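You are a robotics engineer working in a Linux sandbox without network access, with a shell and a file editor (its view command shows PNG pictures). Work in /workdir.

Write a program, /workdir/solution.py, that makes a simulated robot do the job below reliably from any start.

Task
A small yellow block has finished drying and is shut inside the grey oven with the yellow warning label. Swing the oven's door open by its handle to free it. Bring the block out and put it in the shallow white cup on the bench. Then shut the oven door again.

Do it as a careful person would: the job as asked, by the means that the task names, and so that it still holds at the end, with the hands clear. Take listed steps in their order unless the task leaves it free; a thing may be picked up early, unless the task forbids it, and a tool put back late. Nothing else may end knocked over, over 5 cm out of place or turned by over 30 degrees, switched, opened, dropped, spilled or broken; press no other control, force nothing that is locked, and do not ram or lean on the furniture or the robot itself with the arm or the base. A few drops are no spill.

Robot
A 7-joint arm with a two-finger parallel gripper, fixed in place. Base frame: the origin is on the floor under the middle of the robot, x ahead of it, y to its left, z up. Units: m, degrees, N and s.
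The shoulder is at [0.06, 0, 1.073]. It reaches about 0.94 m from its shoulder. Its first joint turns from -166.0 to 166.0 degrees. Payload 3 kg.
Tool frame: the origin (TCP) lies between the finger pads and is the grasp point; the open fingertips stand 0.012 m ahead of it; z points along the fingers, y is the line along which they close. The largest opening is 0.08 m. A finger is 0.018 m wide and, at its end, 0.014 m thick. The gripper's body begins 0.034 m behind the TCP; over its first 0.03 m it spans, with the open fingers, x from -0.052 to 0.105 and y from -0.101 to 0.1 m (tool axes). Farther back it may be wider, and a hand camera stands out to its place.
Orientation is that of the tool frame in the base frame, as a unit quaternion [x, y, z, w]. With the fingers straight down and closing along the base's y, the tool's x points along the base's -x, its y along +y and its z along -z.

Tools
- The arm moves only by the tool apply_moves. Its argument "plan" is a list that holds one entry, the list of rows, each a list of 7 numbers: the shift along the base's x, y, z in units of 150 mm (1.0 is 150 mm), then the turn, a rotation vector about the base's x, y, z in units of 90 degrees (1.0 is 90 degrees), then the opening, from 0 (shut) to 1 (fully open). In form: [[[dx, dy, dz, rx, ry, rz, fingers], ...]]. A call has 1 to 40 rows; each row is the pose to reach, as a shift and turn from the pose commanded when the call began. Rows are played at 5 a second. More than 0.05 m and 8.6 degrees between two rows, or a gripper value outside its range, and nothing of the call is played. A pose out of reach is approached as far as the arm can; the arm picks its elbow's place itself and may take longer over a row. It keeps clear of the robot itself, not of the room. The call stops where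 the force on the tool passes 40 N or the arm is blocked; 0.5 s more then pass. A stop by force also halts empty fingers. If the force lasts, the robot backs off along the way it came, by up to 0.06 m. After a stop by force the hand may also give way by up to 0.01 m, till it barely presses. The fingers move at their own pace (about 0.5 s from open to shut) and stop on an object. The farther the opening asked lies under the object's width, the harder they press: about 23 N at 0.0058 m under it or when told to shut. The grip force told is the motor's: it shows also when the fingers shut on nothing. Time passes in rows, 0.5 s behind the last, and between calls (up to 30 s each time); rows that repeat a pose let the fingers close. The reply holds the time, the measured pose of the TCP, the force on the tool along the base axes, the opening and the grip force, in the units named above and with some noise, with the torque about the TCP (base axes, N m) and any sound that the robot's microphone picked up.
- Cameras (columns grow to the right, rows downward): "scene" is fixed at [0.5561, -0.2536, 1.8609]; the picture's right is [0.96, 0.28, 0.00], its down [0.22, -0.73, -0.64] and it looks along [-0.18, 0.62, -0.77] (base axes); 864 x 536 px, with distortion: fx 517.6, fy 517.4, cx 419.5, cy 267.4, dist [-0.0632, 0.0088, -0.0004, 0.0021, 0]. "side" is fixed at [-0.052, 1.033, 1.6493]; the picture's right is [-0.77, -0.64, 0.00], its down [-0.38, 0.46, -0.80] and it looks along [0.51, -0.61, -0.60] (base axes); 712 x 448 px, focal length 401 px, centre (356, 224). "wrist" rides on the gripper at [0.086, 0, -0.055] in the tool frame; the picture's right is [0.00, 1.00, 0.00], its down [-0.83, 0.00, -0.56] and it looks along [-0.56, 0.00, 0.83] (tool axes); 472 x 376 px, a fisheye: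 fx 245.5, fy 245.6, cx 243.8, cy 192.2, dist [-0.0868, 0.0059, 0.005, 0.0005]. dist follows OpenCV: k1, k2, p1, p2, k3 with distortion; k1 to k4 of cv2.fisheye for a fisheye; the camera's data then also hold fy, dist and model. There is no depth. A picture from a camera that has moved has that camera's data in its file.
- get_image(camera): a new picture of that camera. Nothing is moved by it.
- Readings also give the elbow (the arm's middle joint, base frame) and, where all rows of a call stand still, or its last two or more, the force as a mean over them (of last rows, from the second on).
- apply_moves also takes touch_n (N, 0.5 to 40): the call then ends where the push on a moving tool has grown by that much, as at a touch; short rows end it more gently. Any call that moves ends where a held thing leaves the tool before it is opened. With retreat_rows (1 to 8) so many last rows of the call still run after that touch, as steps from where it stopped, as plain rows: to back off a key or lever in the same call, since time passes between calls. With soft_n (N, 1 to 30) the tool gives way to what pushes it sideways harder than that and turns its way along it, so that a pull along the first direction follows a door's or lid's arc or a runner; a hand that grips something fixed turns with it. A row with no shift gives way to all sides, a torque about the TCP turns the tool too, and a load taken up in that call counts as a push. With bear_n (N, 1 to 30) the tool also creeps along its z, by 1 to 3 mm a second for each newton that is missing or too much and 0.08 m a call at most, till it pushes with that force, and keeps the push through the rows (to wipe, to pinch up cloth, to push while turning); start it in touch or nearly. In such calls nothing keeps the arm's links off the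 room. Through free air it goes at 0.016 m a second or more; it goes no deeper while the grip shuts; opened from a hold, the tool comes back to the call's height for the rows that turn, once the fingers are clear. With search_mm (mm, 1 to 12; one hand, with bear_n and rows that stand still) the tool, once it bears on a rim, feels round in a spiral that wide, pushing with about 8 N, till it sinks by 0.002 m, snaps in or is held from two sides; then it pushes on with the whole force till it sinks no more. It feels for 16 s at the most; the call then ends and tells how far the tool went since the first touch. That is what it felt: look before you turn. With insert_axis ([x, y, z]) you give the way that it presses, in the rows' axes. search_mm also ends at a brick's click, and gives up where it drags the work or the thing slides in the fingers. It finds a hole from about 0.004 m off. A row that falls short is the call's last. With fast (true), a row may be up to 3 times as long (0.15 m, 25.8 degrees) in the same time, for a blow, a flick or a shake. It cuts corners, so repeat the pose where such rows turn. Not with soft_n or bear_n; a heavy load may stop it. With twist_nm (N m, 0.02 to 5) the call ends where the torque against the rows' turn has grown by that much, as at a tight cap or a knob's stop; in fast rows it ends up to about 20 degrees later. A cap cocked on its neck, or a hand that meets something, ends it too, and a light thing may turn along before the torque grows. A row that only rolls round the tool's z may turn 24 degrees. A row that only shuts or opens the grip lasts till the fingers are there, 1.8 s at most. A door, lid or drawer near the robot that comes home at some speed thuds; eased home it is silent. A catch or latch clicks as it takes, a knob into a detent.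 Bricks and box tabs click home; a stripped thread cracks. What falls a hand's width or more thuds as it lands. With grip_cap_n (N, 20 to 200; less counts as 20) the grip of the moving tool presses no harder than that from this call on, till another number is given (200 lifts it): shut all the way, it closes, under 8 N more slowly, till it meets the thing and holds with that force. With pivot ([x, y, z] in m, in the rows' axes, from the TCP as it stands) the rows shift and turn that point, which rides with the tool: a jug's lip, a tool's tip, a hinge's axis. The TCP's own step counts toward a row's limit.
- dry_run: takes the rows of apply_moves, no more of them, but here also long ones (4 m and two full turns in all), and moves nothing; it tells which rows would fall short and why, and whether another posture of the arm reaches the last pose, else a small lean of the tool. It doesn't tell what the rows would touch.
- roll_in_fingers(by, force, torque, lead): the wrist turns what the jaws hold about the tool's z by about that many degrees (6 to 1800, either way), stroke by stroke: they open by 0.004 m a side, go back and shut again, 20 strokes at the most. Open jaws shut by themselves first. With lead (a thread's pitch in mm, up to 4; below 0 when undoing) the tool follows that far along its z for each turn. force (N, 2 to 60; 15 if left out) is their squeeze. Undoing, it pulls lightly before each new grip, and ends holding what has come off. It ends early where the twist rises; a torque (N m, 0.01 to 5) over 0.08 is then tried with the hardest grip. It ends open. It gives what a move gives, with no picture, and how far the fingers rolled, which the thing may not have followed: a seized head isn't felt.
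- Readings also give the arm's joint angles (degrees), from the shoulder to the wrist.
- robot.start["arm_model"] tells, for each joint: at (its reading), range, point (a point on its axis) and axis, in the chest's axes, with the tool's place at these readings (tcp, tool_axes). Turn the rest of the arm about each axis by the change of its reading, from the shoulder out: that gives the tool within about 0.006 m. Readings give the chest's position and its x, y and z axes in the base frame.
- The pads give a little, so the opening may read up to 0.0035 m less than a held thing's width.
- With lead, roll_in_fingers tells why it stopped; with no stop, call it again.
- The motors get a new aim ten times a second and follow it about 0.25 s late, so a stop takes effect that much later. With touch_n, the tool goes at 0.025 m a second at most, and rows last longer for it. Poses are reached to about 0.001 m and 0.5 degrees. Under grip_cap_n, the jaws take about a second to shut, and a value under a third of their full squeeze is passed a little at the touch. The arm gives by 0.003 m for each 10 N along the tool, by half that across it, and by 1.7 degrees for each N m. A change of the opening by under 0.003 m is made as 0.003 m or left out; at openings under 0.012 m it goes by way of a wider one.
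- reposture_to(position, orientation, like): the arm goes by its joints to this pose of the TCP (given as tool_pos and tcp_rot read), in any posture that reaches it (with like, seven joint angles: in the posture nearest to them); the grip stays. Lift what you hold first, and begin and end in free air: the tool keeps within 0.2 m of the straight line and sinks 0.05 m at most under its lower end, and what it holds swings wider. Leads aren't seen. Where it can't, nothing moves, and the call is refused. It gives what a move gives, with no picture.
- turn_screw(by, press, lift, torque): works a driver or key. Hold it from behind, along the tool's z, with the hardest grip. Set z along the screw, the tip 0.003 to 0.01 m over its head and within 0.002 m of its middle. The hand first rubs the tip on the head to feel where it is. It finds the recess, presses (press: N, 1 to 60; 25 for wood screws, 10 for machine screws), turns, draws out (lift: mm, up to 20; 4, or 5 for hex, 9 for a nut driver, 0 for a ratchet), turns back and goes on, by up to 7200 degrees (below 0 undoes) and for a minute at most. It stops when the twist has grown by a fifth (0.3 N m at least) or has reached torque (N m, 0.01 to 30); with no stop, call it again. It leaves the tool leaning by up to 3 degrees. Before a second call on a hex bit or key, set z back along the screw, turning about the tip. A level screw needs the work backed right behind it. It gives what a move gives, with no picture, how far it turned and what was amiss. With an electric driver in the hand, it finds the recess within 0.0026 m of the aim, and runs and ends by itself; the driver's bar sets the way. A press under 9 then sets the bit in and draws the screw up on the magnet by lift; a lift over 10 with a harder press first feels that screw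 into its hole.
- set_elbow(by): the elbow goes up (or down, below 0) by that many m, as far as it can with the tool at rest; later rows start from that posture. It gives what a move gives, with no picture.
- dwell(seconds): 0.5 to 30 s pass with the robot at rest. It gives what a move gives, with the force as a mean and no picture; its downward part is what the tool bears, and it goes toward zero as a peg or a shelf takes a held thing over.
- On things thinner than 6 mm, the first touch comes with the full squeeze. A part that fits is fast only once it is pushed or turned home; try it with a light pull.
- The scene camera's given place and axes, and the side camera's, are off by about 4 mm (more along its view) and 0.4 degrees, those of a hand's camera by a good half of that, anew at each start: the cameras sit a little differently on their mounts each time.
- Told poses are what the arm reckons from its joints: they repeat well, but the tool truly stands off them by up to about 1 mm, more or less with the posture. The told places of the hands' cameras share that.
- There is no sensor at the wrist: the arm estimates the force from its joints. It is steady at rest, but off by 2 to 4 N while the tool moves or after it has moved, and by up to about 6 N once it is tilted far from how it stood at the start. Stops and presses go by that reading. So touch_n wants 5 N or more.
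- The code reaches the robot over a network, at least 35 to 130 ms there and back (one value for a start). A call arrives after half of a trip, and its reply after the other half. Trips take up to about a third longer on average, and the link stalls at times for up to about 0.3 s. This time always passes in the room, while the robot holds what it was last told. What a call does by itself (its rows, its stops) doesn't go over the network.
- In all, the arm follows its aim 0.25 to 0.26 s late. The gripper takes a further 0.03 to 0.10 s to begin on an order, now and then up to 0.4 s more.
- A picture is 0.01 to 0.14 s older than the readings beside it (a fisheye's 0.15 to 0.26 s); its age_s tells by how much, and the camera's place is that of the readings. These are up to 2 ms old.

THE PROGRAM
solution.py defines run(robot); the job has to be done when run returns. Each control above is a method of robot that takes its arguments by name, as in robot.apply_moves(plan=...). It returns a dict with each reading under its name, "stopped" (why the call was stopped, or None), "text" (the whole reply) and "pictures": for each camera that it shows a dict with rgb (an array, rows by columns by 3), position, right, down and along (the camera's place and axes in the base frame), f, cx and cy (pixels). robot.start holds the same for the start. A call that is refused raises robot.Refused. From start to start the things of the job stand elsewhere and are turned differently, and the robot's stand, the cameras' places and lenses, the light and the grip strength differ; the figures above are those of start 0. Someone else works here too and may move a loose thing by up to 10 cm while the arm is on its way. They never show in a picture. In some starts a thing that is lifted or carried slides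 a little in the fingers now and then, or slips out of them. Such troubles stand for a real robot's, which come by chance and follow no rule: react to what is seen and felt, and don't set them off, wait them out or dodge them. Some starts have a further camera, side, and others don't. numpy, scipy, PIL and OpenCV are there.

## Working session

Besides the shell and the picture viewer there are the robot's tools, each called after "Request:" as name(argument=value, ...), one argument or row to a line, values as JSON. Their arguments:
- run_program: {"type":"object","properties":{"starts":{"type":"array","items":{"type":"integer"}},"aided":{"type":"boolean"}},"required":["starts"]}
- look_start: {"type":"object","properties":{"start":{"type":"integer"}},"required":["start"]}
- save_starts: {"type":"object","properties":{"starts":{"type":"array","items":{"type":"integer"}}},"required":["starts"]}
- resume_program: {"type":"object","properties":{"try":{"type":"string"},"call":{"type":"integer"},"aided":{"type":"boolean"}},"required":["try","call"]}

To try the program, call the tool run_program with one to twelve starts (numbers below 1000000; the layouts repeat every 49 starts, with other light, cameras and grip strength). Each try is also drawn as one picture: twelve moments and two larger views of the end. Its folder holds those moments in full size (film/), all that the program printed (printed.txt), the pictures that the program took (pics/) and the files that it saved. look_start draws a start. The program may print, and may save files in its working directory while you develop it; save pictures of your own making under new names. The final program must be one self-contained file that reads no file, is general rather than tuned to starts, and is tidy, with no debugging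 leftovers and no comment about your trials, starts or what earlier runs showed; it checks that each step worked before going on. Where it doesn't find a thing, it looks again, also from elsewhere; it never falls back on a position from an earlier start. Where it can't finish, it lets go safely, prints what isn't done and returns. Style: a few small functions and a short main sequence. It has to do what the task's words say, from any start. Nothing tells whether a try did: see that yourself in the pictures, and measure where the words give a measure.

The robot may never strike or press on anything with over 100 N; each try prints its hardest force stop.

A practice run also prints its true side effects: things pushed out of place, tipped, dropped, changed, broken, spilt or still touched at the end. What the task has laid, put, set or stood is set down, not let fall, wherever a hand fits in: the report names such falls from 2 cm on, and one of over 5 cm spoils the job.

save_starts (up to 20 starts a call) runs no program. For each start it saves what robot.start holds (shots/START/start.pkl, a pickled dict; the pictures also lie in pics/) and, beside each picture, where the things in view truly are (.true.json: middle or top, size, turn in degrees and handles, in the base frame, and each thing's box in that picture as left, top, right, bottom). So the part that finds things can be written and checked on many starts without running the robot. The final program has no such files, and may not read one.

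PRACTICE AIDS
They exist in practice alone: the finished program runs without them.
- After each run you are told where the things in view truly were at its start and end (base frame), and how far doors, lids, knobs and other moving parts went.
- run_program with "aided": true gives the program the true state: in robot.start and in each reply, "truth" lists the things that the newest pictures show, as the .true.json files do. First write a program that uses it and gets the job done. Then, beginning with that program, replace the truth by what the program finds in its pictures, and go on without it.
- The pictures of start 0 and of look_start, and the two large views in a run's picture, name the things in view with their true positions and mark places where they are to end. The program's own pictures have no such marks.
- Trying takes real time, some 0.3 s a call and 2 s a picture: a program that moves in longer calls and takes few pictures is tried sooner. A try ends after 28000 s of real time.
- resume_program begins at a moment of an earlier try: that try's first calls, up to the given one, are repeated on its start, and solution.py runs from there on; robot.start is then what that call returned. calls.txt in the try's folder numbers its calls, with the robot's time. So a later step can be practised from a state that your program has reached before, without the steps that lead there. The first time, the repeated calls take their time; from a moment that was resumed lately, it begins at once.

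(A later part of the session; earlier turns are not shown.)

Request:
run_program(
  starts=[409,410,411,412,413,414,415,416,417,418,419,420],
)

```text
start 409: the program ran to its end; ended at 290 s after 146 calls; force stops 0; side effects: none; picture: runs/073_start409/film.png
truly, at the start (base frame, m): drying oven door middle [0.769, 0.102, 1.073], turned to 0.0 degrees (shut 0.0, open 110.0); glue cup top [0.656, 0.279, 0.804], turned 67.0 degrees
truly, at the end (base frame, m): drying oven door middle [0.769, 0.102, 1.073], turned to -0.0 degrees (shut 0.0, open 110.0); glue block middle [0.656, 0.278, 0.816], turned 167.0 degrees; glue cup top [0.656, 0.279, 0.804], turned 66.0 degrees; small made-up carton front flap middle [0.994, 0.14, 1.554], turned to 100.0 degrees (shut 0.0, open 150.0); small made-up carton middle [1.068, 0.14, 1.47], turned -90.0 degrees; drying oven power switch middle [0.773, 0.25, 0.864], turned to -12.0 degrees (shut -12.0, open 12.0)
truly, parts that move: drying oven door turns from 0 (shut) to 110 (open) degrees: 0 at the start, 0 to 105.1 on the way, -0 at the end; small made-up carton front flap turns from 0 (shut) to 150 (open) degrees: 100 at the start, 100 to 100 on the way, 100 at the end; sample balance side door slides from 0 (shut) to 108 (open) mm: 0 at the start, 0 to 0 on the way, 0 at the end; drying oven power switch turns from -12 (shut) to 12 (open) degrees: -12 at the start, -12 to -12 on the way, -12 at the end; sample clamp lever turns from 0 (shut) to 80 (open) degrees: 0 at the start, 0 to 0 on the way, 0 at the end; small made-up carton right flap turns from 0 (shut) to 150 (open) degrees: 100 at the start, 100 to 100 on the way, 100 at the end; drying oven wall switch turns from -12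 (shut) to 12 (open) degrees: 12 at the start, 12 to 12 on the way, 12 at the end; pressure gauge needle turns from 0 (shut) to 270 (open) degrees: -0 at the start, -0 to -0 on the way, -0 at the end
Trouble with the block: the block is not where it was
The block lies in the cup and the oven is shut.

start 410: the program ran to its end; ended at 324 s after 173 calls; force stops 0; side effects: none; picture: runs/073_start410/film.png
truly, at the start (base frame, m): drying oven door middle [0.769, 0.102, 1.073], turned to 0.0 degrees (shut 0.0, open 110.0); glue cup top [0.591, 0.666, 0.804], turned -108.0 degrees
truly, at the end (base frame, m): drying oven door middle [0.769, 0.102, 1.073], turned to -0.0 degrees (shut 0.0, open 110.0); glue block middle [0.593, 0.663, 0.816], turned -163.0 degrees; glue cup top [0.591, 0.665, 0.804], turned -107.0 degrees; small made-up carton front flap middle [0.994, 0.14, 1.554], turned to 100.0 degrees (shut 0.0, open 150.0); small made-up carton middle [1.068, 0.14, 1.47], turned -90.0 degrees; drying oven power switch middle [0.773, 0.25, 0.864], turned to -12.0 degrees (shut -12.0, open 12.0)
truly, parts that move: drying oven door turns from 0 (shut) to 110 (open) degrees: 0 at the start, 0 to 104.8 on the way, -0 at the end; small made-up carton front flap turns from 0 (shut) to 150 (open) degrees: 100 at the start, 100 to 100 on the way, 100 at the end; drying oven power switch turns from -12 (shut) to 12 (open) degrees: -12 at the start, -12 to -12 on the way, -12 at the end; sample balance side door slides from 0 (shut) to 108 (open) mm: 0 at the start, 0 to 0 on the way, 0 at the end; sample balance tare button slides from 0 (shut) to 2 (open) mm: -0 at the start, -0 to -0 on the way, -0 at the end; meter switch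 turns from -12 (shut) to 12 (open) degrees: -12 at the start, -12 to -12 on the way, -12 at the end; sample clamp lever turns from 0 (shut) to 80 (open) degrees: 0 at the start, 0 to 0 on the way, 0 at the end; small made-up carton right flap turns from 0 (shut) to 150 (open) degrees: 100 at the start, 100 to 100 on the way, 100 at the end
Trouble with the block: the arm was stopped on its way: stopped in row 8: the held thing left the tool; the commanded pose is now the measured one
The block has slipped from the fingers.
The block lies in the cup and the oven is shut.

start 411: the program ran to its end; ended at 657 s after 293 calls; force stops 0; side effects: none; picture: runs/073_start411/film.png
truly, at the start (base frame, m): drying oven door middle [0.869, 0.152, 1.073], turned to 0.0 degrees (shut 0.0, open 110.0); glue cup top [0.734, 0.408, 0.804], turned -107.0 degrees
truly, at the end (base frame, m): drying oven door middle [0.869, 0.152, 1.073], turned to 0.0 degrees (shut 0.0, open 110.0); glue block middle [0.737, 0.403, 0.816], turned -167.0 degrees; glue cup top [0.734, 0.406, 0.804], turned -107.0 degrees; board sample middle [0.691, -0.184, 0.802], turned -91.0 degrees; board sample middle [0.688, -0.38, 0.802], turned -90.0 degrees; pressure gauge needle middle [0.826, -0.365, 0.875], turned to -0.0 degrees (shut 0.0, open 270.0); pump button middle [0.844, -0.48, 0.895], slid to -0.0 (shut 0.0, open 0.003); gauge zero button middle [0.844, -0.54, 0.895], slid to -0.0 (shut 0.0, open 0.003); board sample middle [0.688, -0.58, 0.802], turned -90.0 degrees
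truly, parts that move: drying oven door turns from 0 (shut) to 110 (open) degrees: 0 at the start, 0 to 105 on the way, 0 at the end; small made-up carton front flap turns from 0 (shut) to 150 (open) degrees: 100 at the start, 100 to 100 on the way, 100 at the end; drying oven power switch turns from -12 (shut) to 12 (open) degrees: -12 at the start, -12 to -12 on the way, -12 at the end; sample balance side door slides from 0 (shut) to 108 (open) mm: 0 at the start, 0 to 0 on the way, 0 at the end; sample balance tare button slides from 0 (shut) to 2 (open) mm: -0 at the start, -0 to -0 on the way, -0 at the end; pressure gauge needle turns from 0 (shut) to 270 (open) degrees: -0 at the start, -0 to -0 on the way, -0 at the end; pump button slides from 0 (shut) to 3 (open) mm: -0 at the start, -0 to -0 on the way, -0 at the end; gauge zero button slides from 0 (shut) to 3 (open) mm: -0 at the start, -0 to -0 on the way, -0 at the end
The block lies in the cup and the oven is shut.

start 412: the program ran to its end; ended at 265 s after 138 calls; force stops 0; side effects: none; picture: runs/073_start412/film.png
truly, at the start (base frame, m): drying oven door middle [0.248, 0.719, 1.073], turned to 0.0 degrees (shut 0.0, open 110.0); glue cup top [0.049, 0.604, 0.804], turned 148.0 degrees
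truly, at the end (base frame, m): drying oven door middle [0.248, 0.719, 1.073], turned to 0.0 degrees (shut 0.0, open 110.0); glue block middle [0.048, 0.602, 0.816], turned 141.0 degrees; glue cup top [0.049, 0.604, 0.804], turned 148.0 degrees; small made-up carton front flap middle [0.21, 0.944, 1.554], turned to 100.0 degrees (shut 0.0, open 150.0); small made-up carton middle [0.21, 1.018, 1.47], turned 0.0 degrees; drying oven power switch middle [0.1, 0.723, 0.864], turned to -12.0 degrees (shut -12.0, open 12.0)
truly, parts that move: drying oven door turns from 0 (shut) to 110 (open) degrees: 0 at the start, 0 to 86.3 on the way, 0 at the end; small made-up carton front flap turns from 0 (shut) to 150 (open) degrees: 100 at the start, 100 to 100 on the way, 100 at the end; drying oven power switch turns from -12 (shut) to 12 (open) degrees: -12 at the start, -12 to -12 on the way, -12 at the end; small made-up carton right flap turns from 0 (shut) to 150 (open) degrees: 100 at the start, 100 to 100 on the way, 100 at the end; sample balance side door slides from 0 (shut) to 108 (open) mm: 0 at the start, 0 to 0 on the way, 0 at the end; sample balance tare button slides from 0 (shut) to 2 (open) mm: -0 at the start, -0 to -0 on the way, -0 at the end; drying oven wall switch turns from -12 (shut) to 12 (open) degrees: 12 at the start, 12 to 12 on the way, 12 at the end; pressure gauge needle turns from 0 (shut) to 270 (open) degrees: -0 at the start, -0 to -0 on the way, -0 at the end
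The block lies in the cup and the oven is shut.

start 413: the program ran to its end; ended at 255 s after 139 calls; force stops 0; side effects: none; picture: runs/073_start413/film.png
truly, at the start (base frame, m): drying oven door middle [0.613, 0.262, 1.073], turned to 0.0 degrees (shut 0.0, open 110.0); glue cup top [0.218, 0.41, 0.804], turned -115.0 degrees
truly, at the end (base frame, m): drying oven door middle [0.613, 0.262, 1.073], turned to 0.0 degrees (shut 0.0, open 110.0); glue block middle [0.216, 0.411, 0.816], turned -43.0 degrees; glue cup top [0.218, 0.41, 0.804], turned -115.0 degrees; small made-up carton front flap middle [0.745, 0.448, 1.554], turned to 100.0 degrees (shut 0.0, open 150.0); small made-up carton middle [0.798, 0.501, 1.47], turned -45.0 degrees; drying oven power switch middle [0.511, 0.37, 0.864], turned to -12.0 degrees (shut -12.0, open 12.0)
truly, parts that move: drying oven door turns from 0 (shut) to 110 (open) degrees: 0 at the start, 0 to 95.2 on the way, 0 at the end; small made-up carton front flap turns from 0 (shut) to 150 (open) degrees: 100 at the start, 100 to 100 on the way, 100 at the end; drying oven power switch turns from -12 (shut) to 12 (open) degrees: -12 at the start, -12 to -12 on the way, -12 at the end; small made-up carton left flap turns from 0 (shut) to 150 (open) degrees: 100 at the start, 100 to 100 on the way, 100 at the end; sample balance side door slides from 0 (shut) to 108 (open) mm: 0 at the start, 0 to 0 on the way, 0 at the end; sample balance tare button slides from 0 (shut) to 2 (open) mm: -0 at the start, -0 to -0 on the way, -0 at the end; drying oven wall switch turns from -12 (shut) to 12 (open) degrees: 12 at the start, 12 to 12 on the way, 12 at the end; meter switch turns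 from -12 (shut) to 12 (open) degrees: -12 at the start, -12 to -12 on the way, -12 at the end
Trouble with the block: the arm was stopped on its way: the held thing left the tool; the commanded pose is now the measured one
The block has slipped from the fingers.
The block lies in the cup and the oven is shut.

start 414: the program ran to its end; ended at 228 s after 118 calls; force stops 0; side effects: none; picture: runs/073_start414/film.png
truly, at the start (base frame, m): drying oven door middle [0.819, 0.152, 1.073], turned to 0.0 degrees (shut 0.0, open 110.0); glue cup top [0.62, 0.547, 0.804], turned 94.0 degrees
truly, at the end (base frame, m): drying oven door middle [0.819, 0.152, 1.073], turned to 0.0 degrees (shut 0.0, open 110.0); glue block middle [0.623, 0.541, 0.816], turned 40.0 degrees; glue cup top [0.621, 0.546, 0.804], turned 94.0 degrees; small made-up carton front flap middle [1.044, 0.19, 1.554], turned to 100.0 degrees (shut 0.0, open 150.0); small made-up carton middle [1.118, 0.19, 1.47], turned -90.0 degrees; drying oven power switch middle [0.823, 0.3, 0.864], turned to -12.0 degrees (shut -12.0, open 12.0)
truly, parts that move: drying oven door turns from 0 (shut) to 110 (open) degrees: 0 at the start, 0 to 105.7 on the way, 0 at the end; small made-up carton front flap turns from 0 (shut) to 150 (open) degrees: 100 at the start, 100 to 100 on the way, 100 at the end; drying oven power switch turns from -12 (shut) to 12 (open) degrees: -12 at the start, -12 to -12 on the way, -12 at the end; sample balance side door slides from 0 (shut) to 108 (open) mm: 0 at the start, 0 to 0 on the way, 0 at the end; sample balance tare button slides from 0 (shut) to 2 (open) mm: -0 at the start, -0 to -0 on the way, -0 at the end; sample clamp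 lever turns from 0 (shut) to 80 (open) degrees: 0 at the start, 0 to 0 on the way, 0 at the end
The block lies in the cup and the oven is shut.

start 415: the program ran to its end; ended at 264 s after 131 calls; force stops 0; side effects: none; picture: runs/073_start415/film.png
truly, at the start (base frame, m): drying oven door middle [0.769, 0.202, 1.073], turned to 0.0 degrees (shut 0.0, open 110.0); glue cup top [0.533, 0.663, 0.804], turned -172.0 degrees
truly, at the end (base frame, m): drying oven door middle [0.769, 0.202, 1.073], turned to 0.0 degrees (shut 0.0, open 110.0); glue block middle [0.536, 0.661, 0.816], turned -118.0 degrees; glue cup top [0.534, 0.662, 0.804], turned -172.0 degrees; small made-up carton middle [1.068, 0.24, 1.47], turned -90.0 degrees; drying oven power switch middle [0.773, 0.35, 0.864], turned to -12.0 degrees (shut -12.0, open 12.0)
truly, parts that move: drying oven door turns from 0 (shut) to 110 (open) degrees: 0 at the start, 0 to 105 on the way, 0 at the end; drying oven power switch turns from -12 (shut) to 12 (open) degrees: -12 at the start, -12 to -12 on the way, -12 at the end; small made-up carton left flap turns from 0 (shut) to 150 (open) degrees: 100 at the start, 100 to 100 on the way, 100 at the end; sample balance side door slides from 0 (shut) to 108 (open) mm: 0 at the start, 0 to 0 on the way, 0 at the end; sample balance tare button slides from 0 (shut) to 2 (open) mm: -0 at the start, -0 to -0 on the way, -0 at the end; sample clamp lever turns from 0 (shut) to 80 (open) degrees: 0 at the start, 0 to 0 on the way, 0 at the end
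Trouble with the block: the arm was stopped on its way: the held thing left the tool; the commanded pose is now the measured one
The block has slipped from the fingers.
The block lies in the cup and the oven is shut.

start 416: the program ran to its end; ended at 267 s after 131 calls; force stops 0; side effects: none; picture: runs/073_start416/film.png
truly, at the start (base frame, m): drying oven door middle [0.819, 0.152, 1.073], turned to 0.0 degrees (shut 0.0, open 110.0); glue cup top [0.676, 0.412, 0.804], turned 95.0 degrees
truly, at the end (base frame, m): drying oven door middle [0.819, 0.152, 1.073], turned to -0.0 degrees (shut 0.0, open 110.0); glue block middle [0.674, 0.411, 0.816], turned -120.0 degrees; glue cup top [0.676, 0.412, 0.804], turned 95.0 degrees; small made-up carton front flap middle [1.044, 0.19, 1.554], turned to 100.0 degrees (shut 0.0, open 150.0); small made-up carton middle [1.118, 0.19, 1.47], turned -90.0 degrees; drying oven power switch middle [0.823, 0.3, 0.864], turned to -12.0 degrees (shut -12.0, open 12.0)
truly, parts that move: drying oven door turns from 0 (shut) to 110 (open) degrees: 0 at the start, 0 to 104.9 on the way, -0 at the end; small made-up carton front flap turns from 0 (shut) to 150 (open) degrees: 100 at the start, 100 to 100 on the way, 100 at the end; drying oven power switch turns from -12 (shut) to 12 (open) degrees: -12 at the start, -12 to -12 on the way, -12 at the end; sample balance side door slides from 0 (shut) to 108 (open) mm: 0 at the start, 0 to 0 on the way, 0 at the end; sample balance tare button slides from 0 (shut) to 2 (open) mm: -0 at the start, -0 to -0 on the way, -0 at the end; sample clamp lever turns from 0 (shut) to 80 (open) degrees: 0 at the start, 0 to 0 on the way, 0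 at the end; small made-up carton right flap turns from 0 (shut) to 150 (open) degrees: 100 at the start, 100 to 100 on the way, 100 at the end
The block lies in the cup and the oven is shut.

start 417: the program ran to its end; ended at 809 s after 376 calls; force stops 0; side effects: none; picture: runs/073_start417/film.png
truly, at the start (base frame, m): drying oven door middle [0.869, 0.102, 1.073], turned to 0.0 degrees (shut 0.0, open 110.0); glue cup top [0.795, 0.286, 0.804], turned 83.0 degrees
truly, at the end (base frame, m): drying oven door middle [0.869, 0.102, 1.073], turned to -0.0 degrees (shut 0.0, open 110.0); glue block middle [0.796, 0.285, 0.816], turned -164.0 degrees; glue cup top [0.795, 0.286, 0.804], turned 83.0 degrees; board sample middle [0.694, -0.232, 0.802], turned -90.0 degrees; pressure gauge needle middle [0.826, -0.415, 0.875], turned to -0.0 degrees (shut 0.0, open 270.0); board sample middle [0.688, -0.43, 0.802], turned -90.0 degrees; sample clamp ring middle [0.988, -0.53, 1.042], slid to 0.0 (shut 0.0, open 0.042); board sample middle [0.688, -0.63, 0.802], turned -90.0 degrees
truly, parts that move: drying oven door turns from 0 (shut) to 110 (open) degrees: 0 at the start, 0 to 105 on the way, -0 at the end; small made-up carton front flap turns from 0 (shut) to 150 (open) degrees: 100 at the start, 100 to 100 on the way, 100 at the end; drying oven power switch turns from -12 (shut) to 12 (open) degrees: -12 at the start, -12 to -12 on the way, -12 at the end; sample balance side door slides from 0 (shut) to 108 (open) mm: 0 at the start, 0 to 0 on the way, 0 at the end; sample balance tare button slides from 0 (shut) to 2 (open) mm: -0 at the start, -0 to -0 on the way, -0 at the end; pressure gauge needle turns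 from 0 (shut) to 270 (open) degrees: -0 at the start, -0 to -0 on the way, -0 at the end; small made-up carton right flap turns from 0 (shut) to 150 (open) degrees: 100 at the start, 100 to 100 on the way, 100 at the end; pump button slides from 0 (shut) to 3 (open) mm: -0 at the start, -0 to -0 on the way, -0 at the end
Trouble with the block: the block is not where it was
Trouble with the block: the arm was stopped on its way: stopped in row 7: the held thing left the tool; the commanded pose is now the measured one
The block has slipped from the fingers.
Trouble with the block: the arm was stopped on its way: stopped in row 6: the held thing left the tool; the commanded pose is now the measured one
The block has slipped from the fingers.
Trouble with the block: the arm was stopped on its way: stopped in row 9: the held thing left the tool; the commanded pose is now the measured one
The block has slipped from the fingers.
The block lies in the cup and the oven is shut.

start 418: the program ran to its end; ended at 299 s after 155 calls; force stops 0; side effects: none; picture: runs/073_start418/film.png
truly, at the start (base frame, m): drying oven door middle [0.819, 0.102, 1.073], turned to 0.0 degrees (shut 0.0, open 110.0); glue cup top [0.631, 0.682, 0.804], turned -128.0 degrees
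truly, at the end (base frame, m): drying oven door middle [0.819, 0.102, 1.073], turned to -0.0 degrees (shut 0.0, open 110.0); glue block middle [0.636, 0.683, 0.816], turned -135.0 degrees; glue cup top [0.631, 0.682, 0.804], turned -128.0 degrees; small made-up carton front flap middle [1.044, 0.14, 1.554], turned to 100.0 degrees (shut 0.0, open 150.0); small made-up carton middle [1.118, 0.14, 1.47], turned -90.0 degrees; drying oven power switch middle [0.823, 0.25, 0.864], turned to -12.0 degrees (shut -12.0, open 12.0)
truly, parts that move: drying oven door turns from 0 (shut) to 110 (open) degrees: 0 at the start, 0 to 104.9 on the way, -0 at the end; small made-up carton front flap turns from 0 (shut) to 150 (open) degrees: 100 at the start, 100 to 100 on the way, 100 at the end; drying oven power switch turns from -12 (shut) to 12 (open) degrees: -12 at the start, -12 to -12 on the way, -12 at the end; small made-up carton right flap turns from 0 (shut) to 150 (open) degrees: 100 at the start, 100 to 100 on the way, 100 at the end; sample balance side door slides from 0 (shut) to 108 (open) mm: 0 at the start, 0 to 0 on the way, 0 at the end; sample balance tare button slides from 0 (shut) to 2 (open) mm: -0 at the start, -0 to -0 on the way, -0 at the end; sample clamp lever turns from 0 (shut) to 80 (open) degrees: 0 at the start, 0 to 0 on the way, 0 at the end; meter switch turns from -12 (shut) to 12 (open) degrees: -12 at the start, -12 to -12 on the way, -12 at the end
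The block lies in the cup and the oven is shut.

start 419: the program ran to its end; ended at 294 s after 155 calls; force stops 0; side effects: none; picture: runs/073_start419/film.png
truly, at the start (base frame, m): drying oven door middle [0.769, 0.102, 1.073], turned to 0.0 degrees (shut 0.0, open 110.0); glue cup top [0.625, 0.443, 0.804], turned -44.0 degrees
truly, at the end (base frame, m): drying oven door middle [0.769, 0.102, 1.073], turned to -0.0 degrees (shut 0.0, open 110.0); glue block middle [0.626, 0.444, 0.821], turned -149.0 degrees; glue cup top [0.625, 0.443, 0.804], turned -44.0 degrees; small made-up carton front flap middle [0.994, 0.14, 1.554], turned to 100.0 degrees (shut 0.0, open 150.0); small made-up carton middle [1.068, 0.14, 1.47], turned -90.0 degrees; drying oven power switch middle [0.773, 0.25, 0.864], turned to -12.0 degrees (shut -12.0, open 12.0)
truly, parts that move: drying oven door turns from 0 (shut) to 110 (open) degrees: 0 at the start, 0 to 104.6 on the way, -0 at the end; small made-up carton front flap turns from 0 (shut) to 150 (open) degrees: 100 at the start, 100 to 100 on the way, 100 at the end; drying oven power switch turns from -12 (shut) to 12 (open) degrees: -12 at the start, -12 to -12 on the way, -12 at the end; sample balance side door slides from 0 (shut) to 108 (open) mm: 0 at the start, 0 to 0 on the way, 0 at the end; sample balance tare button slides from 0 (shut) to 2 (open) mm: -0 at the start, -0 to -0 on the way, -0 at the end; sample clamp lever turns from 0 (shut) to 80 (open) degrees: 0 at the start, 0 to 0 on the way, 0 at the end; small made-up carton right flap turns from 0 (shut) to 150 (open) degrees: 100 at the start, 100 to 100 on the way, 100 at the end; drying oven wall switch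 turns from -12 (shut) to 12 (open) degrees: 12 at the start, 12 to 12 on the way, 12 at the end
Trouble with the block: the arm was stopped on its way: stopped in row 10: the held thing left the tool; the commanded pose is now the measured one
The block has slipped from the fingers.
Trouble with the block: the arm was stopped on its way: the held thing left the tool; the commanded pose is now the measured one
The block has slipped from the fingers.
The block lies in the cup and the oven is shut.

start 420: the program ran to its end; ended at 222 s after 118 calls; force stops 0; side effects: none; picture: runs/073_start420/film.png
truly, at the start (base frame, m): drying oven door middle [0.506, 0.722, 1.073], turned to 0.0 degrees (shut 0.0, open 110.0); glue cup top [0.218, 0.771, 0.804], turned -55.0 degrees
truly, at the end (base frame, m): drying oven door middle [0.506, 0.722, 1.073], turned to -0.0 degrees (shut 0.0, open 110.0); glue block middle [0.212, 0.77, 0.816], turned 31.0 degrees; glue cup top [0.218, 0.771, 0.804], turned -55.0 degrees; small made-up carton front flap middle [0.639, 0.908, 1.554], turned to 100.0 degrees (shut 0.0, open 150.0); small made-up carton middle [0.692, 0.96, 1.47], turned -45.0 degrees
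truly, parts that move: drying oven door turns from 0 (shut) to 110 (open) degrees: 0 at the start, 0 to 104.8 on the way, -0 at the end; small made-up carton front flap turns from 0 (shut) to 150 (open) degrees: 100 at the start, 100 to 100 on the way, 100 at the end; drying oven power switch turns from -12 (shut) to 12 (open) degrees: -12 at the start, -12 to -12 on the way, -12 at the end; sample balance side door slides from 0 (shut) to 108 (open) mm: 0 at the start, 0 to 0 on the way, 0 at the end; sample balance tare button slides from 0 (shut) to 2 (open) mm: -0 at the start, -0 to -0 on the way, -0 at the end; pressure gauge needle turns from 0 (shut) to 270 (open) degrees: -0 at the start, -0 to -0 on the way, -0 at the end; drying oven wall switch turns from -12 (shut) to 12 (open) degrees: 12 at the start, 12 to 12 on the way, 12 at the end; small made-up carton left flap turns from 0 (shut) to 150 (open) degrees: 100 at the start, 100 to 100 on the way, 100 at the end
The block lies in the cup and the oven is shut.
```

View /workdir/runs/073_start419/film.png

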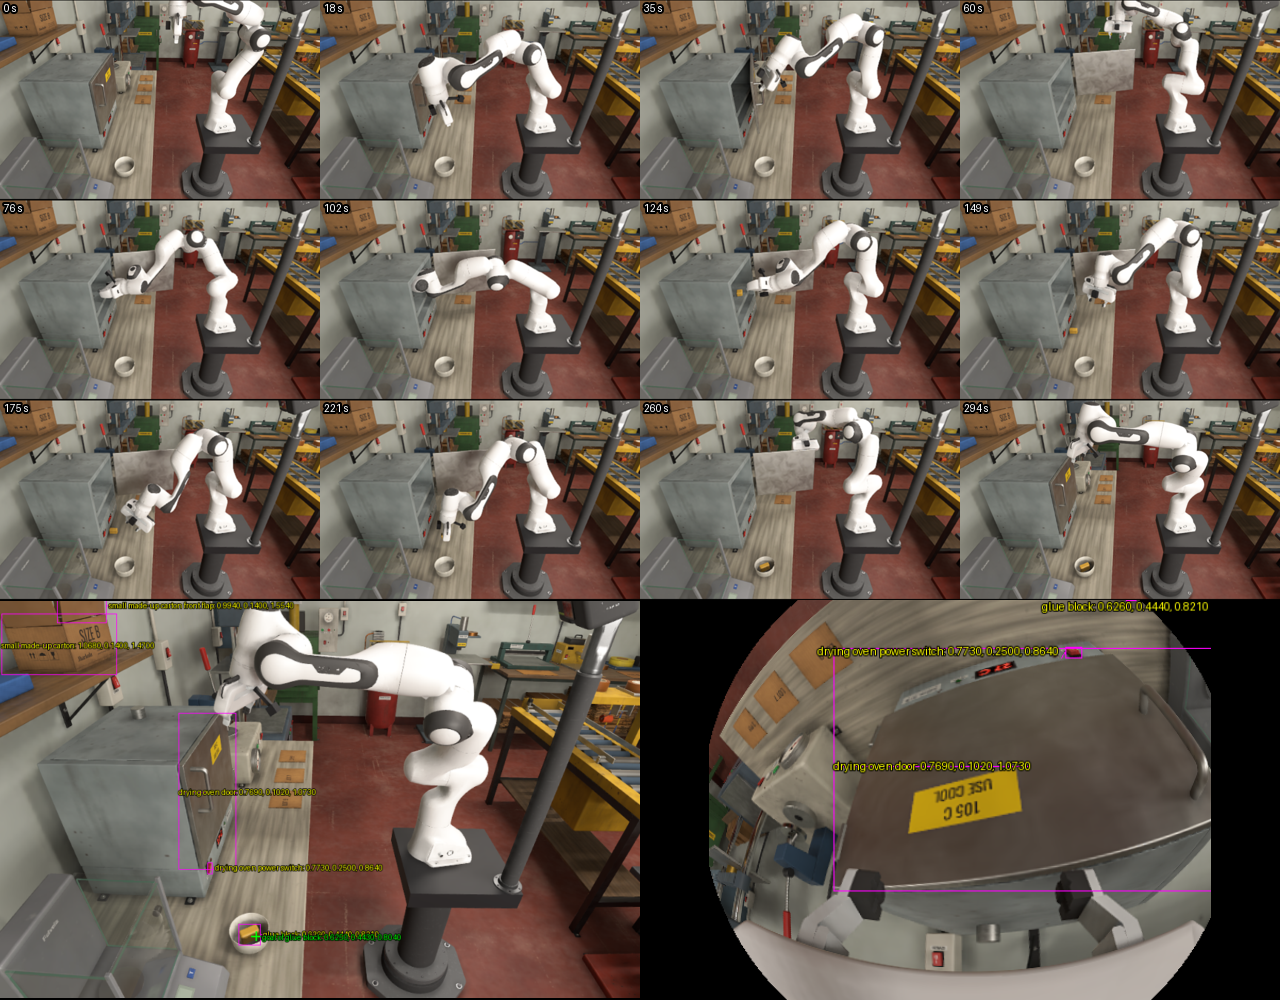

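Request:
run_program(
  starts=[421,422,423,424,425,426,427,428,429,430,431,432],
)

```text
start 421: the program ran to its end; ended at 641 s after 291 calls; force stops 0; side effects: none; picture: runs/074_start421/film.png
truly, at the start (base frame, m): drying oven door middle [0.651, -0.506, 1.073], turned to 0.0 degrees (shut 0.0, open 110.0); glue cup top [0.85, -0.243, 0.804], turned 39.0 degrees
truly, at the end (base frame, m): drying oven door middle [0.651, -0.506, 1.073], turned to -0.0 degrees (shut 0.0, open 110.0); glue block middle [0.848, -0.245, 0.816], turned 8.0 degrees; glue cup top [0.85, -0.243, 0.804], turned 39.0 degrees; board sample middle [0.291, -0.616, 0.802], turned -135.0 degrees; pressure gauge needle middle [0.256, -0.842, 0.875], turned to -0.0 degrees (shut 0.0, open 270.0); board sample middle [0.147, -0.755, 0.802], turned -135.0 degrees; pump button middle [0.187, -0.936, 0.895], slid to -0.0 (shut 0.0, open 0.003); sample clamp ring middle [0.288, -1.038, 1.042], slid to 0.0 (shut 0.0, open 0.042); board sample middle [0.006, -0.897, 0.802], turned -135.0 degrees
truly, parts that move: drying oven door turns from 0 (shut) to 110 (open) degrees: 0 at the start, 0 to 104.9 on the way, -0 at the end; small made-up carton front flap turns from 0 (shut) to 150 (open) degrees: 100 at the start, 100 to 100 on the way, 100 at the end; drying oven power switch turns from -12 (shut) to 12 (open) degrees: -12 at the start, -12 to -12 on the way, -12 at the end; small made-up carton right flap turns from 0 (shut) to 150 (open) degrees: 100 at the start, 100 to 100 on the way, 100 at the end; sample balance side door slides from 0 (shut) to 108 (open) mm: 0 at the start, 0 to 0 on the way, 0 at the end; sample balance tare button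 slides from 0 (shut) to 2 (open) mm: -0 at the start, -0 to -0 on the way, -0 at the end; pressure gauge needle turns from 0 (shut) to 270 (open) degrees: -0 at the start, -0 to -0 on the way, -0 at the end; pump button slides from 0 (shut) to 3 (open) mm: -0 at the start, -0 to -0 on the way, -0 at the end
The block lies in the cup and the oven is shut.

start 422: the program ran to its end; ended at 246 s after 124 calls; force stops 0; side effects: none; picture: runs/074_start422/film.png
truly, at the start (base frame, m): drying oven door middle [0.248, 0.619, 1.073], turned to 0.0 degrees (shut 0.0, open 110.0); glue cup top [-0.003, 0.532, 0.804], turned 115.0 degrees; small made-up carton front flap middle [0.21, 0.844, 1.554], turned to 100.0 degrees (shut 0.0, open 150.0)
truly, at the end (base frame, m): drying oven door middle [0.248, 0.619, 1.073], turned to 0.0 degrees (shut 0.0, open 110.0); glue block middle [-0.003, 0.53, 0.821], turned 123.0 degrees; glue cup top [-0.003, 0.532, 0.804], turned 115.0 degrees; small made-up carton front flap middle [0.21, 0.844, 1.554], turned to 100.0 degrees (shut 0.0, open 150.0); small made-up carton middle [0.21, 0.918, 1.47], turned 0.0 degrees; drying oven power switch middle [0.1, 0.623, 0.864], turned to -12.0 degrees (shut -12.0, open 12.0)
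truly, parts that move: drying oven door turns from 0 (shut) to 110 (open) degrees: 0 at the start, 0 to 88.8 on the way, 0 at the end; small made-up carton front flap turns from 0 (shut) to 150 (open) degrees: 100 at the start, 100 to 100 on the way, 100 at the end; small made-up carton right flap turns from 0 (shut) to 150 (open) degrees: 100 at the start, 100 to 100 on the way, 100 at the end; small made-up carton left flap turns from 0 (shut) to 150 (open) degrees: 100 at the start, 100 to 100 on the way, 100 at the end; drying oven power switch turns from -12 (shut) to 12 (open) degrees: -12 at the start, -12 to -12 on the way, -12 at the end; sample balance tare button slides from 0 (shut) to 2 (open) mm: -0 at the start, -0 to -0 on the way, -0 at the end; sample balance side door slides from 0 (shut) to 108 (open) mm: 0 at the start, 0 to 0 on the way, 0 at the end; drying oven wall switch turns from -12 (shut) to 12 (open) degrees: 12 at the start, 12 to 12 on the way, 12 at the end
Trouble with the block: the block is not where it was
The block lies in the cup and the oven is shut.

start 423: the program ran to its end; ended at 509 s after 256 calls; force stops 0; side effects: none; picture: runs/074_start423/film.png
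truly, at the start (base frame, m): drying oven door middle [0.769, 0.152, 1.073], turned to 0.0 degrees (shut 0.0, open 110.0); glue cup top [0.668, 0.276, 0.804], turned 145.0 degrees
truly, at the end (base frame, m): drying oven door middle [0.769, 0.152, 1.073], turned to -0.0 degrees (shut 0.0, open 110.0); glue block middle [0.67, 0.276, 0.816], turned -43.0 degrees; glue cup top [0.668, 0.276, 0.804], turned 145.0 degrees; small made-up carton front flap middle [0.994, 0.19, 1.554], turned to 100.0 degrees (shut 0.0, open 150.0); small made-up carton middle [1.068, 0.19, 1.47], turned -90.0 degrees; drying oven power switch middle [0.773, 0.3, 0.864], turned to -12.0 degrees (shut -12.0, open 12.0)
truly, parts that move: drying oven door turns from 0 (shut) to 110 (open) degrees: 0 at the start, 0 to 104.7 on the way, -0 at the end; small made-up carton front flap turns from 0 (shut) to 150 (open) degrees: 100 at the start, 100 to 100 on the way, 100 at the end; drying oven power switch turns from -12 (shut) to 12 (open) degrees: -12 at the start, -12 to -12 on the way, -12 at the end; small made-up carton right flap turns from 0 (shut) to 150 (open) degrees: 100 at the start, 100 to 100 on the way, 100 at the end; sample balance side door slides from 0 (shut) to 108 (open) mm: 0 at the start, 0 to 0 on the way, 0 at the end; sample balance tare button slides from 0 (shut) to 2 (open) mm: -0 at the start, -0 to -0 on the way, -0 at the end; sample clamp lever turns from 0 (shut) to 80 (open) degrees: 0 at the start, 0 to 0 on the way, 0 at the end; drying oven wall switch turns from -12 (shut) to 12 (open) degrees: 12 at the start, 12 to 12 on the way, 12 at the end
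Trouble with the block: the arm was stopped on its way: stopped in row 10: the held thing left the tool; the commanded pose is now the measured one
The block has slipped from the fingers.
Trouble with the block: the arm was stopped on its way: stopped in row 10: the held thing left the tool; the commanded pose is now the measured one
The block has slipped from the fingers.
The block lies in the cup and the oven is shut.

start 424: the program ran to its end; ended at 656 s after 302 calls; force stops 0; side effects: none; picture: runs/074_start424/film.png
truly, at the start (base frame, m): drying oven door middle [0.819, 0.152, 1.073], turned to 0.0 degrees (shut 0.0, open 110.0); glue cup top [0.715, 0.455, 0.804], turned -91.0 degrees
truly, at the end (base frame, m): drying oven door middle [0.819, 0.152, 1.073], turned to -0.0 degrees (shut 0.0, open 110.0); glue block middle [0.715, 0.455, 0.816], turned 48.0 degrees; glue cup top [0.715, 0.455, 0.804], turned -91.0 degrees; board sample middle [0.64, -0.182, 0.802], turned -91.0 degrees; board sample middle [0.638, -0.38, 0.802], turned -90.0 degrees; pressure gauge needle middle [0.776, -0.365, 0.875], turned to -0.0 degrees (shut 0.0, open 270.0); pump button middle [0.794, -0.48, 0.895], slid to -0.0 (shut 0.0, open 0.003); gauge zero button middle [0.794, -0.54, 0.895], slid to -0.0 (shut 0.0, open 0.003); board sample middle [0.638, -0.58, 0.802], turned -90.0 degrees
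truly, parts that move: drying oven door turns from 0 (shut) to 110 (open) degrees: 0 at the start, 0 to 104.4 on the way, -0 at the end; small made-up carton front flap turns from 0 (shut) to 150 (open) degrees: 100 at the start, 100 to 100 on the way, 100 at the end; drying oven power switch turns from -12 (shut) to 12 (open) degrees: -12 at the start, -12 to -12 on the way, -12 at the end; sample balance side door slides from 0 (shut) to 108 (open) mm: 0 at the start, 0 to 0 on the way, 0 at the end; sample balance tare button slides from 0 (shut) to 2 (open) mm: -0 at the start, -0 to -0 on the way, -0 at the end; sample clamp lever turns from 0 (shut) to 80 (open) degrees: 0 at the start, 0 to 0 on the way, 0 at the end; small made-up carton right flap turns from 0 (shut) to 150 (open) degrees: 100 at the start, 100 to 100 on the way, 100 at the end; pressure gauge needle turns from 0 (shut) to 270 (open) degrees: -0 at the start, -0 to -0 on the way, -0 at the end
The block lies in the cup and the oven is shut.

start 425: the program ran to its end; ended at 267 s after 142 calls; force stops 0; side effects: none; picture: runs/074_start425/film.png
truly, at the start (base frame, m): drying oven door middle [0.769, 0.152, 1.073], turned to 0.0 degrees (shut 0.0, open 110.0); glue cup top [0.628, 0.541, 0.804], turned -70.0 degrees
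truly, at the end (base frame, m): drying oven door middle [0.769, 0.152, 1.073], turned to 0.0 degrees (shut 0.0, open 110.0); glue block middle [0.629, 0.544, 0.816], turned 74.0 degrees; glue cup top [0.628, 0.541, 0.804], turned -70.0 degrees; small made-up carton front flap middle [0.994, 0.19, 1.554], turned to 100.0 degrees (shut 0.0, open 150.0); small made-up carton middle [1.068, 0.19, 1.47], turned -90.0 degrees; drying oven power switch middle [0.773, 0.3, 0.864], turned to -12.0 degrees (shut -12.0, open 12.0)
truly, parts that move: drying oven door turns from 0 (shut) to 110 (open) degrees: 0 at the start, 0 to 105.2 on the way, 0 at the end; small made-up carton front flap turns from 0 (shut) to 150 (open) degrees: 100 at the start, 100 to 100 on the way, 100 at the end; drying oven power switch turns from -12 (shut) to 12 (open) degrees: -12 at the start, -12 to -12 on the way, -12 at the end; sample balance side door slides from 0 (shut) to 108 (open) mm: 0 at the start, 0 to 0 on the way, 0 at the end; sample balance tare button slides from 0 (shut) to 2 (open) mm: -0 at the start, -0 to -0 on the way, -0 at the end; sample clamp lever turns from 0 (shut) to 80 (open) degrees: 0 at the start, 0 to 0 on the way, 0 at the end; small made-up carton right flap turns from 0 (shut) to 150 (open) degrees: 100 at the start, 100 to 100 on the way, 100 at the end; small made-up carton left flap turns from 0 (shut) to 150 (open) degrees: 100 at the start, 100 to 100 on the way, 100 at the end
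Trouble with the block: the arm was stopped on its way: stopped in row 8: the held thing left the tool; the commanded pose is now the measured one
The block has slipped from the fingers.
The block lies in the cup and the oven is shut.

start 426: the program ran to its end; ended at 327 s after 163 calls; force stops 0; side effects: none; picture: runs/074_start426/film.png
truly, at the start (base frame, m): drying oven door middle [0.348, 0.519, 1.073], turned to 0.0 degrees (shut 0.0, open 110.0); glue cup top [0.016, 0.591, 0.804], turned 129.0 degrees; small made-up carton front flap middle [0.31, 0.744, 1.554], turned to 100.0 degrees (shut 0.0, open 150.0); small made-up carton middle [0.31, 0.818, 1.47], turned 0.0 degrees; foam sample middle [0.03, 0.818, 1.435]; small made-up carton left flap middle [0.216, 0.818, 1.548], turned to 100.0 degrees (shut 0.0, open 150.0)
truly, at the end (base frame, m): drying oven door middle [0.348, 0.519, 1.073], turned to -0.0 degrees (shut 0.0, open 110.0); glue block middle [0.018, 0.593, 0.816], turned -43.0 degrees; glue cup top [0.016, 0.591, 0.804], turned 129.0 degrees; small made-up carton front flap middle [0.31, 0.744, 1.554], turned to 100.0 degrees (shut 0.0, open 150.0); small made-up carton middle [0.31, 0.818, 1.47], turned 0.0 degrees
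truly, parts that move: drying oven door turns from 0 (shut) to 110 (open) degrees: 0 at the start, 0 to 85.4 on the way, -0 at the end; small made-up carton front flap turns from 0 (shut) to 150 (open) degrees: 100 at the start, 100 to 100 on the way, 100 at the end; small made-up carton left flap turns from 0 (shut) to 150 (open) degrees: 100 at the start, 100 to 100 on the way, 100 at the end; drying oven power switch turns from -12 (shut) to 12 (open) degrees: -12 at the start, -12 to -12 on the way, -12 at the end; sample balance side door slides from 0 (shut) to 108 (open) mm: 0 at the start, 0 to 0 on the way, 0 at the end; sample balance tare button slides from 0 (shut) to 2 (open) mm: -0 at the start, -0 to -0 on the way, -0 at the end; drying oven wall switch turns from -12 (shut) to 12 (open) degrees: 12 at the start, 12 to 12 on the way, 12 at the end; reject carton right flap turns from 0 (shut) to 150 (open) degrees: 140 at the start, 140 to 140 on the way, 140 at the end
The block lies in the cup and the oven is shut.

start 427: the program ran to its end; ended at 269 s after 145 calls; force stops 0; side effects: none; picture: runs/074_start427/film.png
truly, at the start (base frame, m): drying oven door middle [0.398, 0.669, 1.073], turned to 0.0 degrees (shut 0.0, open 110.0); glue cup top [0.111, 0.65, 0.804], turned 85.0 degrees
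truly, at the end (base frame, m): drying oven door middle [0.398, 0.669, 1.073], turned to -0.0 degrees (shut 0.0, open 110.0); glue block middle [0.109, 0.649, 0.816], turned -115.0 degrees; glue cup top [0.111, 0.651, 0.804], turned 85.0 degrees; small made-up carton middle [0.36, 0.968, 1.47], turned 0.0 degrees; drying oven power switch middle [0.25, 0.673, 0.864], turned to -12.0 degrees (shut -12.0, open 12.0)
truly, parts that move: drying oven door turns from 0 (shut) to 110 (open) degrees: 0 at the start, 0 to 79.9 on the way, -0 at the end; drying oven power switch turns from -12 (shut) to 12 (open) degrees: -12 at the start, -12 to -12 on the way, -12 at the end; sample balance side door slides from 0 (shut) to 108 (open) mm: 0 at the start, 0 to 0 on the way, 0 at the end; sample balance tare button slides from 0 (shut) to 2 (open) mm: -0 at the start, -0 to -0 on the way, -0 at the end; small made-up carton front flap turns from 0 (shut) to 150 (open) degrees: 100 at the start, 100 to 100 on the way, 100 at the end; small made-up carton right flap turns from 0 (shut) to 150 (open) degrees: 100 at the start, 100 to 100 on the way, 100 at the end
The block lies in the cup and the oven is shut.

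start 428: the program ran to its end; ended at 231 s after 124 calls; force stops 0; side effects: none; picture: runs/074_start428/film.png
truly, at the start (base frame, m): drying oven door middle [0.719, 0.252, 1.073], turned to 0.0 degrees (shut 0.0, open 110.0); glue cup top [0.598, 0.451, 0.804], turned 171.0 degrees
truly, at the end (base frame, m): drying oven door middle [0.719, 0.252, 1.073], turned to -0.0 degrees (shut 0.0, open 110.0); glue block middle [0.609, 0.447, 0.816], turned -24.0 degrees; glue cup top [0.598, 0.451, 0.804], turned 171.0 degrees; small made-up carton front flap middle [0.944, 0.29, 1.554], turned to 100.0 degrees (shut 0.0, open 150.0); small made-up carton middle [1.018, 0.29, 1.47], turned -90.0 degrees; drying oven power switch middle [0.723, 0.4, 0.864], turned to -12.0 degrees (shut -12.0, open 12.0)
truly, parts that move: drying oven door turns from 0 (shut) to 110 (open) degrees: 0 at the start, 0 to 105.6 on the way, -0 at the end; small made-up carton front flap turns from 0 (shut) to 150 (open) degrees: 100 at the start, 100 to 100 on the way, 100 at the end; drying oven power switch turns from -12 (shut) to 12 (open) degrees: -12 at the start, -12 to -12 on the way, -12 at the end; sample balance side door slides from 0 (shut) to 108 (open) mm: 0 at the start, 0 to 0 on the way, 0 at the end; sample balance tare button slides from 0 (shut) to 2 (open) mm: -0 at the start, -0 to -0 on the way, -0 at the end; sample clamp lever turns from 0 (shut) to 80 (open) degrees: 0 at the start, 0 to 0 on the way, 0 at the end; small made-up carton right flap turns from 0 (shut) to 150 (open) degrees: 100 at the start, 100 to 100 on the way, 100 at the end
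The block lies in the cup and the oven is shut.

start 429: the program ran to its end; ended at 667 s after 296 calls; force stops 0; side effects: none; picture: runs/074_start429/film.png
truly, at the start (base frame, m): drying oven door middle [0.869, 0.102, 1.073], turned to 0.0 degrees (shut 0.0, open 110.0); glue cup top [0.663, 0.422, 0.804], turned 8.0 degrees
truly, at the end (base frame, m): drying oven door middle [0.869, 0.102, 1.073], turned to -0.0 degrees (shut 0.0, open 110.0); glue block middle [0.655, 0.417, 0.816], turned 20.0 degrees; glue cup top [0.663, 0.422, 0.804], turned 8.0 degrees; board sample middle [0.687, -0.234, 0.802], turned -90.0 degrees; pressure gauge needle middle [0.826, -0.415, 0.875], turned to -0.0 degrees (shut 0.0, open 270.0); board sample middle [0.688, -0.43, 0.802], turned -90.0 degrees; pump button middle [0.844, -0.53, 0.895], slid to -0.0 (shut 0.0, open 0.003); sample clamp ring middle [0.988, -0.53, 1.042], slid to 0.0 (shut 0.0, open 0.042); board sample middle [0.688, -0.63, 0.802], turned -90.0 degrees
truly, parts that move: drying oven door turns from 0 (shut) to 110 (open) degrees: 0 at the start, 0 to 104.5 on the way, -0 at the end; small made-up carton front flap turns from 0 (shut) to 150 (open) degrees: 100 at the start, 100 to 100 on the way, 100 at the end; drying oven power switch turns from -12 (shut) to 12 (open) degrees: -12 at the start, -12 to -12 on the way, -12 at the end; small made-up carton right flap turns from 0 (shut) to 150 (open) degrees: 100 at the start, 100 to 100 on the way, 100 at the end; sample balance side door slides from 0 (shut) to 108 (open) mm: 0 at the start, 0 to 0 on the way, 0 at the end; sample balance tare button slides from 0 (shut) to 2 (open) mm: -0 at the start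, -0 to -0 on the way, -0 at the end; pump button slides from 0 (shut) to 3 (open) mm: -0 at the start, -0 to -0 on the way, -0 at the end; pressure gauge needle turns from 0 (shut) to 270 (open) degrees: -0 at the start, -0 to -0 on the way, -0 at the end
Trouble with the block: the arm was stopped on its way: stopped in row 11: the held thing left the tool; the commanded pose is now the measured one
The block has slipped from the fingers.
The block lies in the cup and the oven is shut.

start 430: the program ran to its end; ended at 1923 s after 808 calls; force stops 0; side effects: sample was pushed out of place; picture: runs/074_start430/film.png
truly, at the start (base frame, m): drying oven door middle [0.769, 0.102, 1.073], turned to 0.0 degrees (shut 0.0, open 110.0); glue cup top [0.661, 0.366, 0.804], turned -171.0 degrees
truly, at the end (base frame, m): drying oven door middle [0.555, -0.158, 1.073], turned to 104.8 degrees (shut 0.0, open 110.0); glue cup top [0.661, 0.366, 0.804], turned -171.0 degrees; board sample middle [0.591, -0.078, 0.802], turned -89.0 degrees; drying oven power switch middle [0.773, 0.25, 0.864], turned to -12.0 degrees (shut -12.0, open 12.0); glue cup middle [0.661, 0.366, 0.823], turned -171.0 degrees
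truly, parts that move: drying oven door turns from 0 (shut) to 110 (open) degrees: 0 at the start, 0 to 104.9 on the way, 104.8 at the end; small made-up carton front flap turns from 0 (shut) to 150 (open) degrees: 100 at the start, 100 to 100 on the way, 100 at the end; drying oven power switch turns from -12 (shut) to 12 (open) degrees: -12 at the start, -12 to -12 on the way, -12 at the end; sample balance side door slides from 0 (shut) to 108 (open) mm: 0 at the start, 0 to 0 on the way, 0 at the end; sample balance tare button slides from 0 (shut) to 2 (open) mm: -0 at the start, -0 to -0 on the way, -0 at the end; sample clamp lever turns from 0 (shut) to 80 (open) degrees: 0 at the start, 0 to 0 on the way, 0 at the end; drying oven wall switch turns from -12 (shut) to 12 (open) degrees: 12 at the start, 12 to 12 on the way, 12 at the end; pressure gauge needle turns from 0 (shut) to 270 (open) degrees: -0 at the start, -0 to -0 on the way, -0 at the end
Trouble with the block: the block lies out of reach
Trouble with the block: the cardboard sample is not in the fingers
Trouble with the block: there is no clear way to take the card
Trouble with the block: the arm does not take a posture to take the card
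Trouble with the block: the arm does not take a posture to take the card
Trouble with the block: there is no clear way to take the card
Trouble with the block: there is no clear way to take the card
Trouble with the block: there is no clear way to take the card
Trouble with the block: the arm does not take a posture to take the card
Trouble with the block: there is no clear way to take the card
Trouble with the block: there is no clear way to take the card
Trouble with the block: the arm does not take a posture to take the card
Not done: put the block into the cup, shut the door (the block has not been seen in the cup).
Trouble with the cardboard sample: there is no clear way to slide a thing along the bench
Trouble with the cardboard sample: there is no clear way to slide a thing along the bench
Trouble with the cardboard sample: there is no clear way to slide a thing along the bench
Trouble with the cardboard sample: there is no clear way to slide a thing along the bench
Trouble with the cardboard sample: there is no clear way to slide a thing along the bench
Trouble with the cardboard sample: there is no clear way to slide a thing along the bench
Trouble with the cardboard sample: there is no clear way to slide a thing along the bench
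Trouble with the cardboard sample: there is no clear way to slide a thing along the bench
Trouble with the cardboard sample: there is no clear way to slide a thing along the bench
Trouble with the cardboard sample: there is no clear way to slide a thing along the bench
Trouble with the cardboard sample: there is no clear way to slide a thing along the bench
Trouble with the cardboard sample: there is no clear way to slide a thing along the bench
Not done: put the cardboard sample back (it does not lie as it did).

start 431: the program ran to its end; ended at 279 s after 138 calls; force stops 0; side effects: none; picture: runs/074_start431/film.png
truly, at the start (base frame, m): drying oven door middle [0.719, -0.148, 1.073], turned to 0.0 degrees (shut 0.0, open 110.0); glue cup top [0.857, 0.136, 0.804], turned 33.0 degrees
truly, at the end (base frame, m): drying oven door middle [0.719, -0.148, 1.073], turned to -0.0 degrees (shut 0.0, open 110.0); glue block middle [0.86, 0.13, 0.816], turned 115.0 degrees; glue cup top [0.857, 0.136, 0.804], turned 33.0 degrees; small made-up carton front flap middle [0.944, -0.11, 1.554], turned to 100.0 degrees (shut 0.0, open 150.0); small made-up carton middle [1.018, -0.11, 1.47], turned -90.0 degrees; drying oven power switch middle [0.723, 0.0, 0.864], turned to -12.0 degrees (shut -12.0, open 12.0)
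truly, parts that move: drying oven door turns from 0 (shut) to 110 (open) degrees: 0 at the start, 0 to 96.4 on the way, -0 at the end; small made-up carton front flap turns from 0 (shut) to 150 (open) degrees: 100 at the start, 100 to 100 on the way, 100 at the end; drying oven power switch turns from -12 (shut) to 12 (open) degrees: -12 at the start, -12 to -12 on the way, -12 at the end; small made-up carton left flap turns from 0 (shut) to 150 (open) degrees: 100 at the start, 100 to 100 on the way, 100 at the end; sample balance side door slides from 0 (shut) to 108 (open) mm: 0 at the start, 0 to 0 on the way, 0 at the end; sample balance tare button slides from 0 (shut) to 2 (open) mm: -0 at the start, -0 to -0 on the way, -0 at the end; drying oven wall switch turns from -12 (shut) to 12 (open) degrees: 12 at the start, 12 to 12 on the way, 12 at the end; pressure gauge needle turns from 0 (shut) to 270 (open) degrees: -0 at the start, -0 to -0 on the way, -0 at the end
Trouble with the block: the block is not where it was
Trouble with the block: there is no clear way for the arm
The block lies in the cup and the oven is shut.

start 432: the program ran to its end; ended at 288 s after 155 calls; force stops 0; side effects: none; picture: runs/074_start432/film.png
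truly, at the start (base frame, m): drying oven door middle [0.769, -0.198, 1.073], turned to 0.0 degrees (shut 0.0, open 110.0); glue cup top [0.81, 0.118, 0.804], turned -134.0 degrees
truly, at the end (base frame, m): drying oven door middle [0.769, -0.198, 1.073], turned to -0.0 degrees (shut 0.0, open 110.0); glue block middle [0.808, 0.122, 0.816], turned 138.0 degrees; glue cup top [0.81, 0.118, 0.804], turned -134.0 degrees; small made-up carton front flap middle [0.994, -0.16, 1.554], turned to 100.0 degrees (shut 0.0, open 150.0); small made-up carton middle [1.068, -0.16, 1.47], turned -90.0 degrees; drying oven power switch middle [0.773, -0.05, 0.864], turned to -12.0 degrees (shut -12.0, open 12.0)
truly, parts that move: drying oven door turns from 0 (shut) to 110 (open) degrees: 0 at the start, 0 to 85.3 on the way, -0 at the end; small made-up carton front flap turns from 0 (shut) to 150 (open) degrees: 100 at the start, 100 to 100 on the way, 100 at the end; drying oven power switch turns from -12 (shut) to 12 (open) degrees: -12 at the start, -12 to -12 on the way, -12 at the end; sample balance side door slides from 0 (shut) to 108 (open) mm: 0 at the start, 0 to 0 on the way, 0 at the end; sample balance tare button slides from 0 (shut) to 2 (open) mm: -0 at the start, -0 to -0 on the way, -0 at the end; small made-up carton left flap turns from 0 (shut) to 150 (open) degrees: 100 at the start, 100 to 100 on the way, 100 at the end; small made-up carton right flap turns from 0 (shut) to 150 (open) degrees: 100 at the start, 100 to 100 on the way, 100 at the end
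Trouble with the block: the arm was stopped on its way: the held thing left the tool; the commanded pose is now the measured one
The block has slipped from the fingers.
Trouble with the block: the arm was stopped on its way: the held thing left the tool; the commanded pose is now the measured one
The block has slipped from the fingers.
The block lies in the cup and the oven is shut.
```

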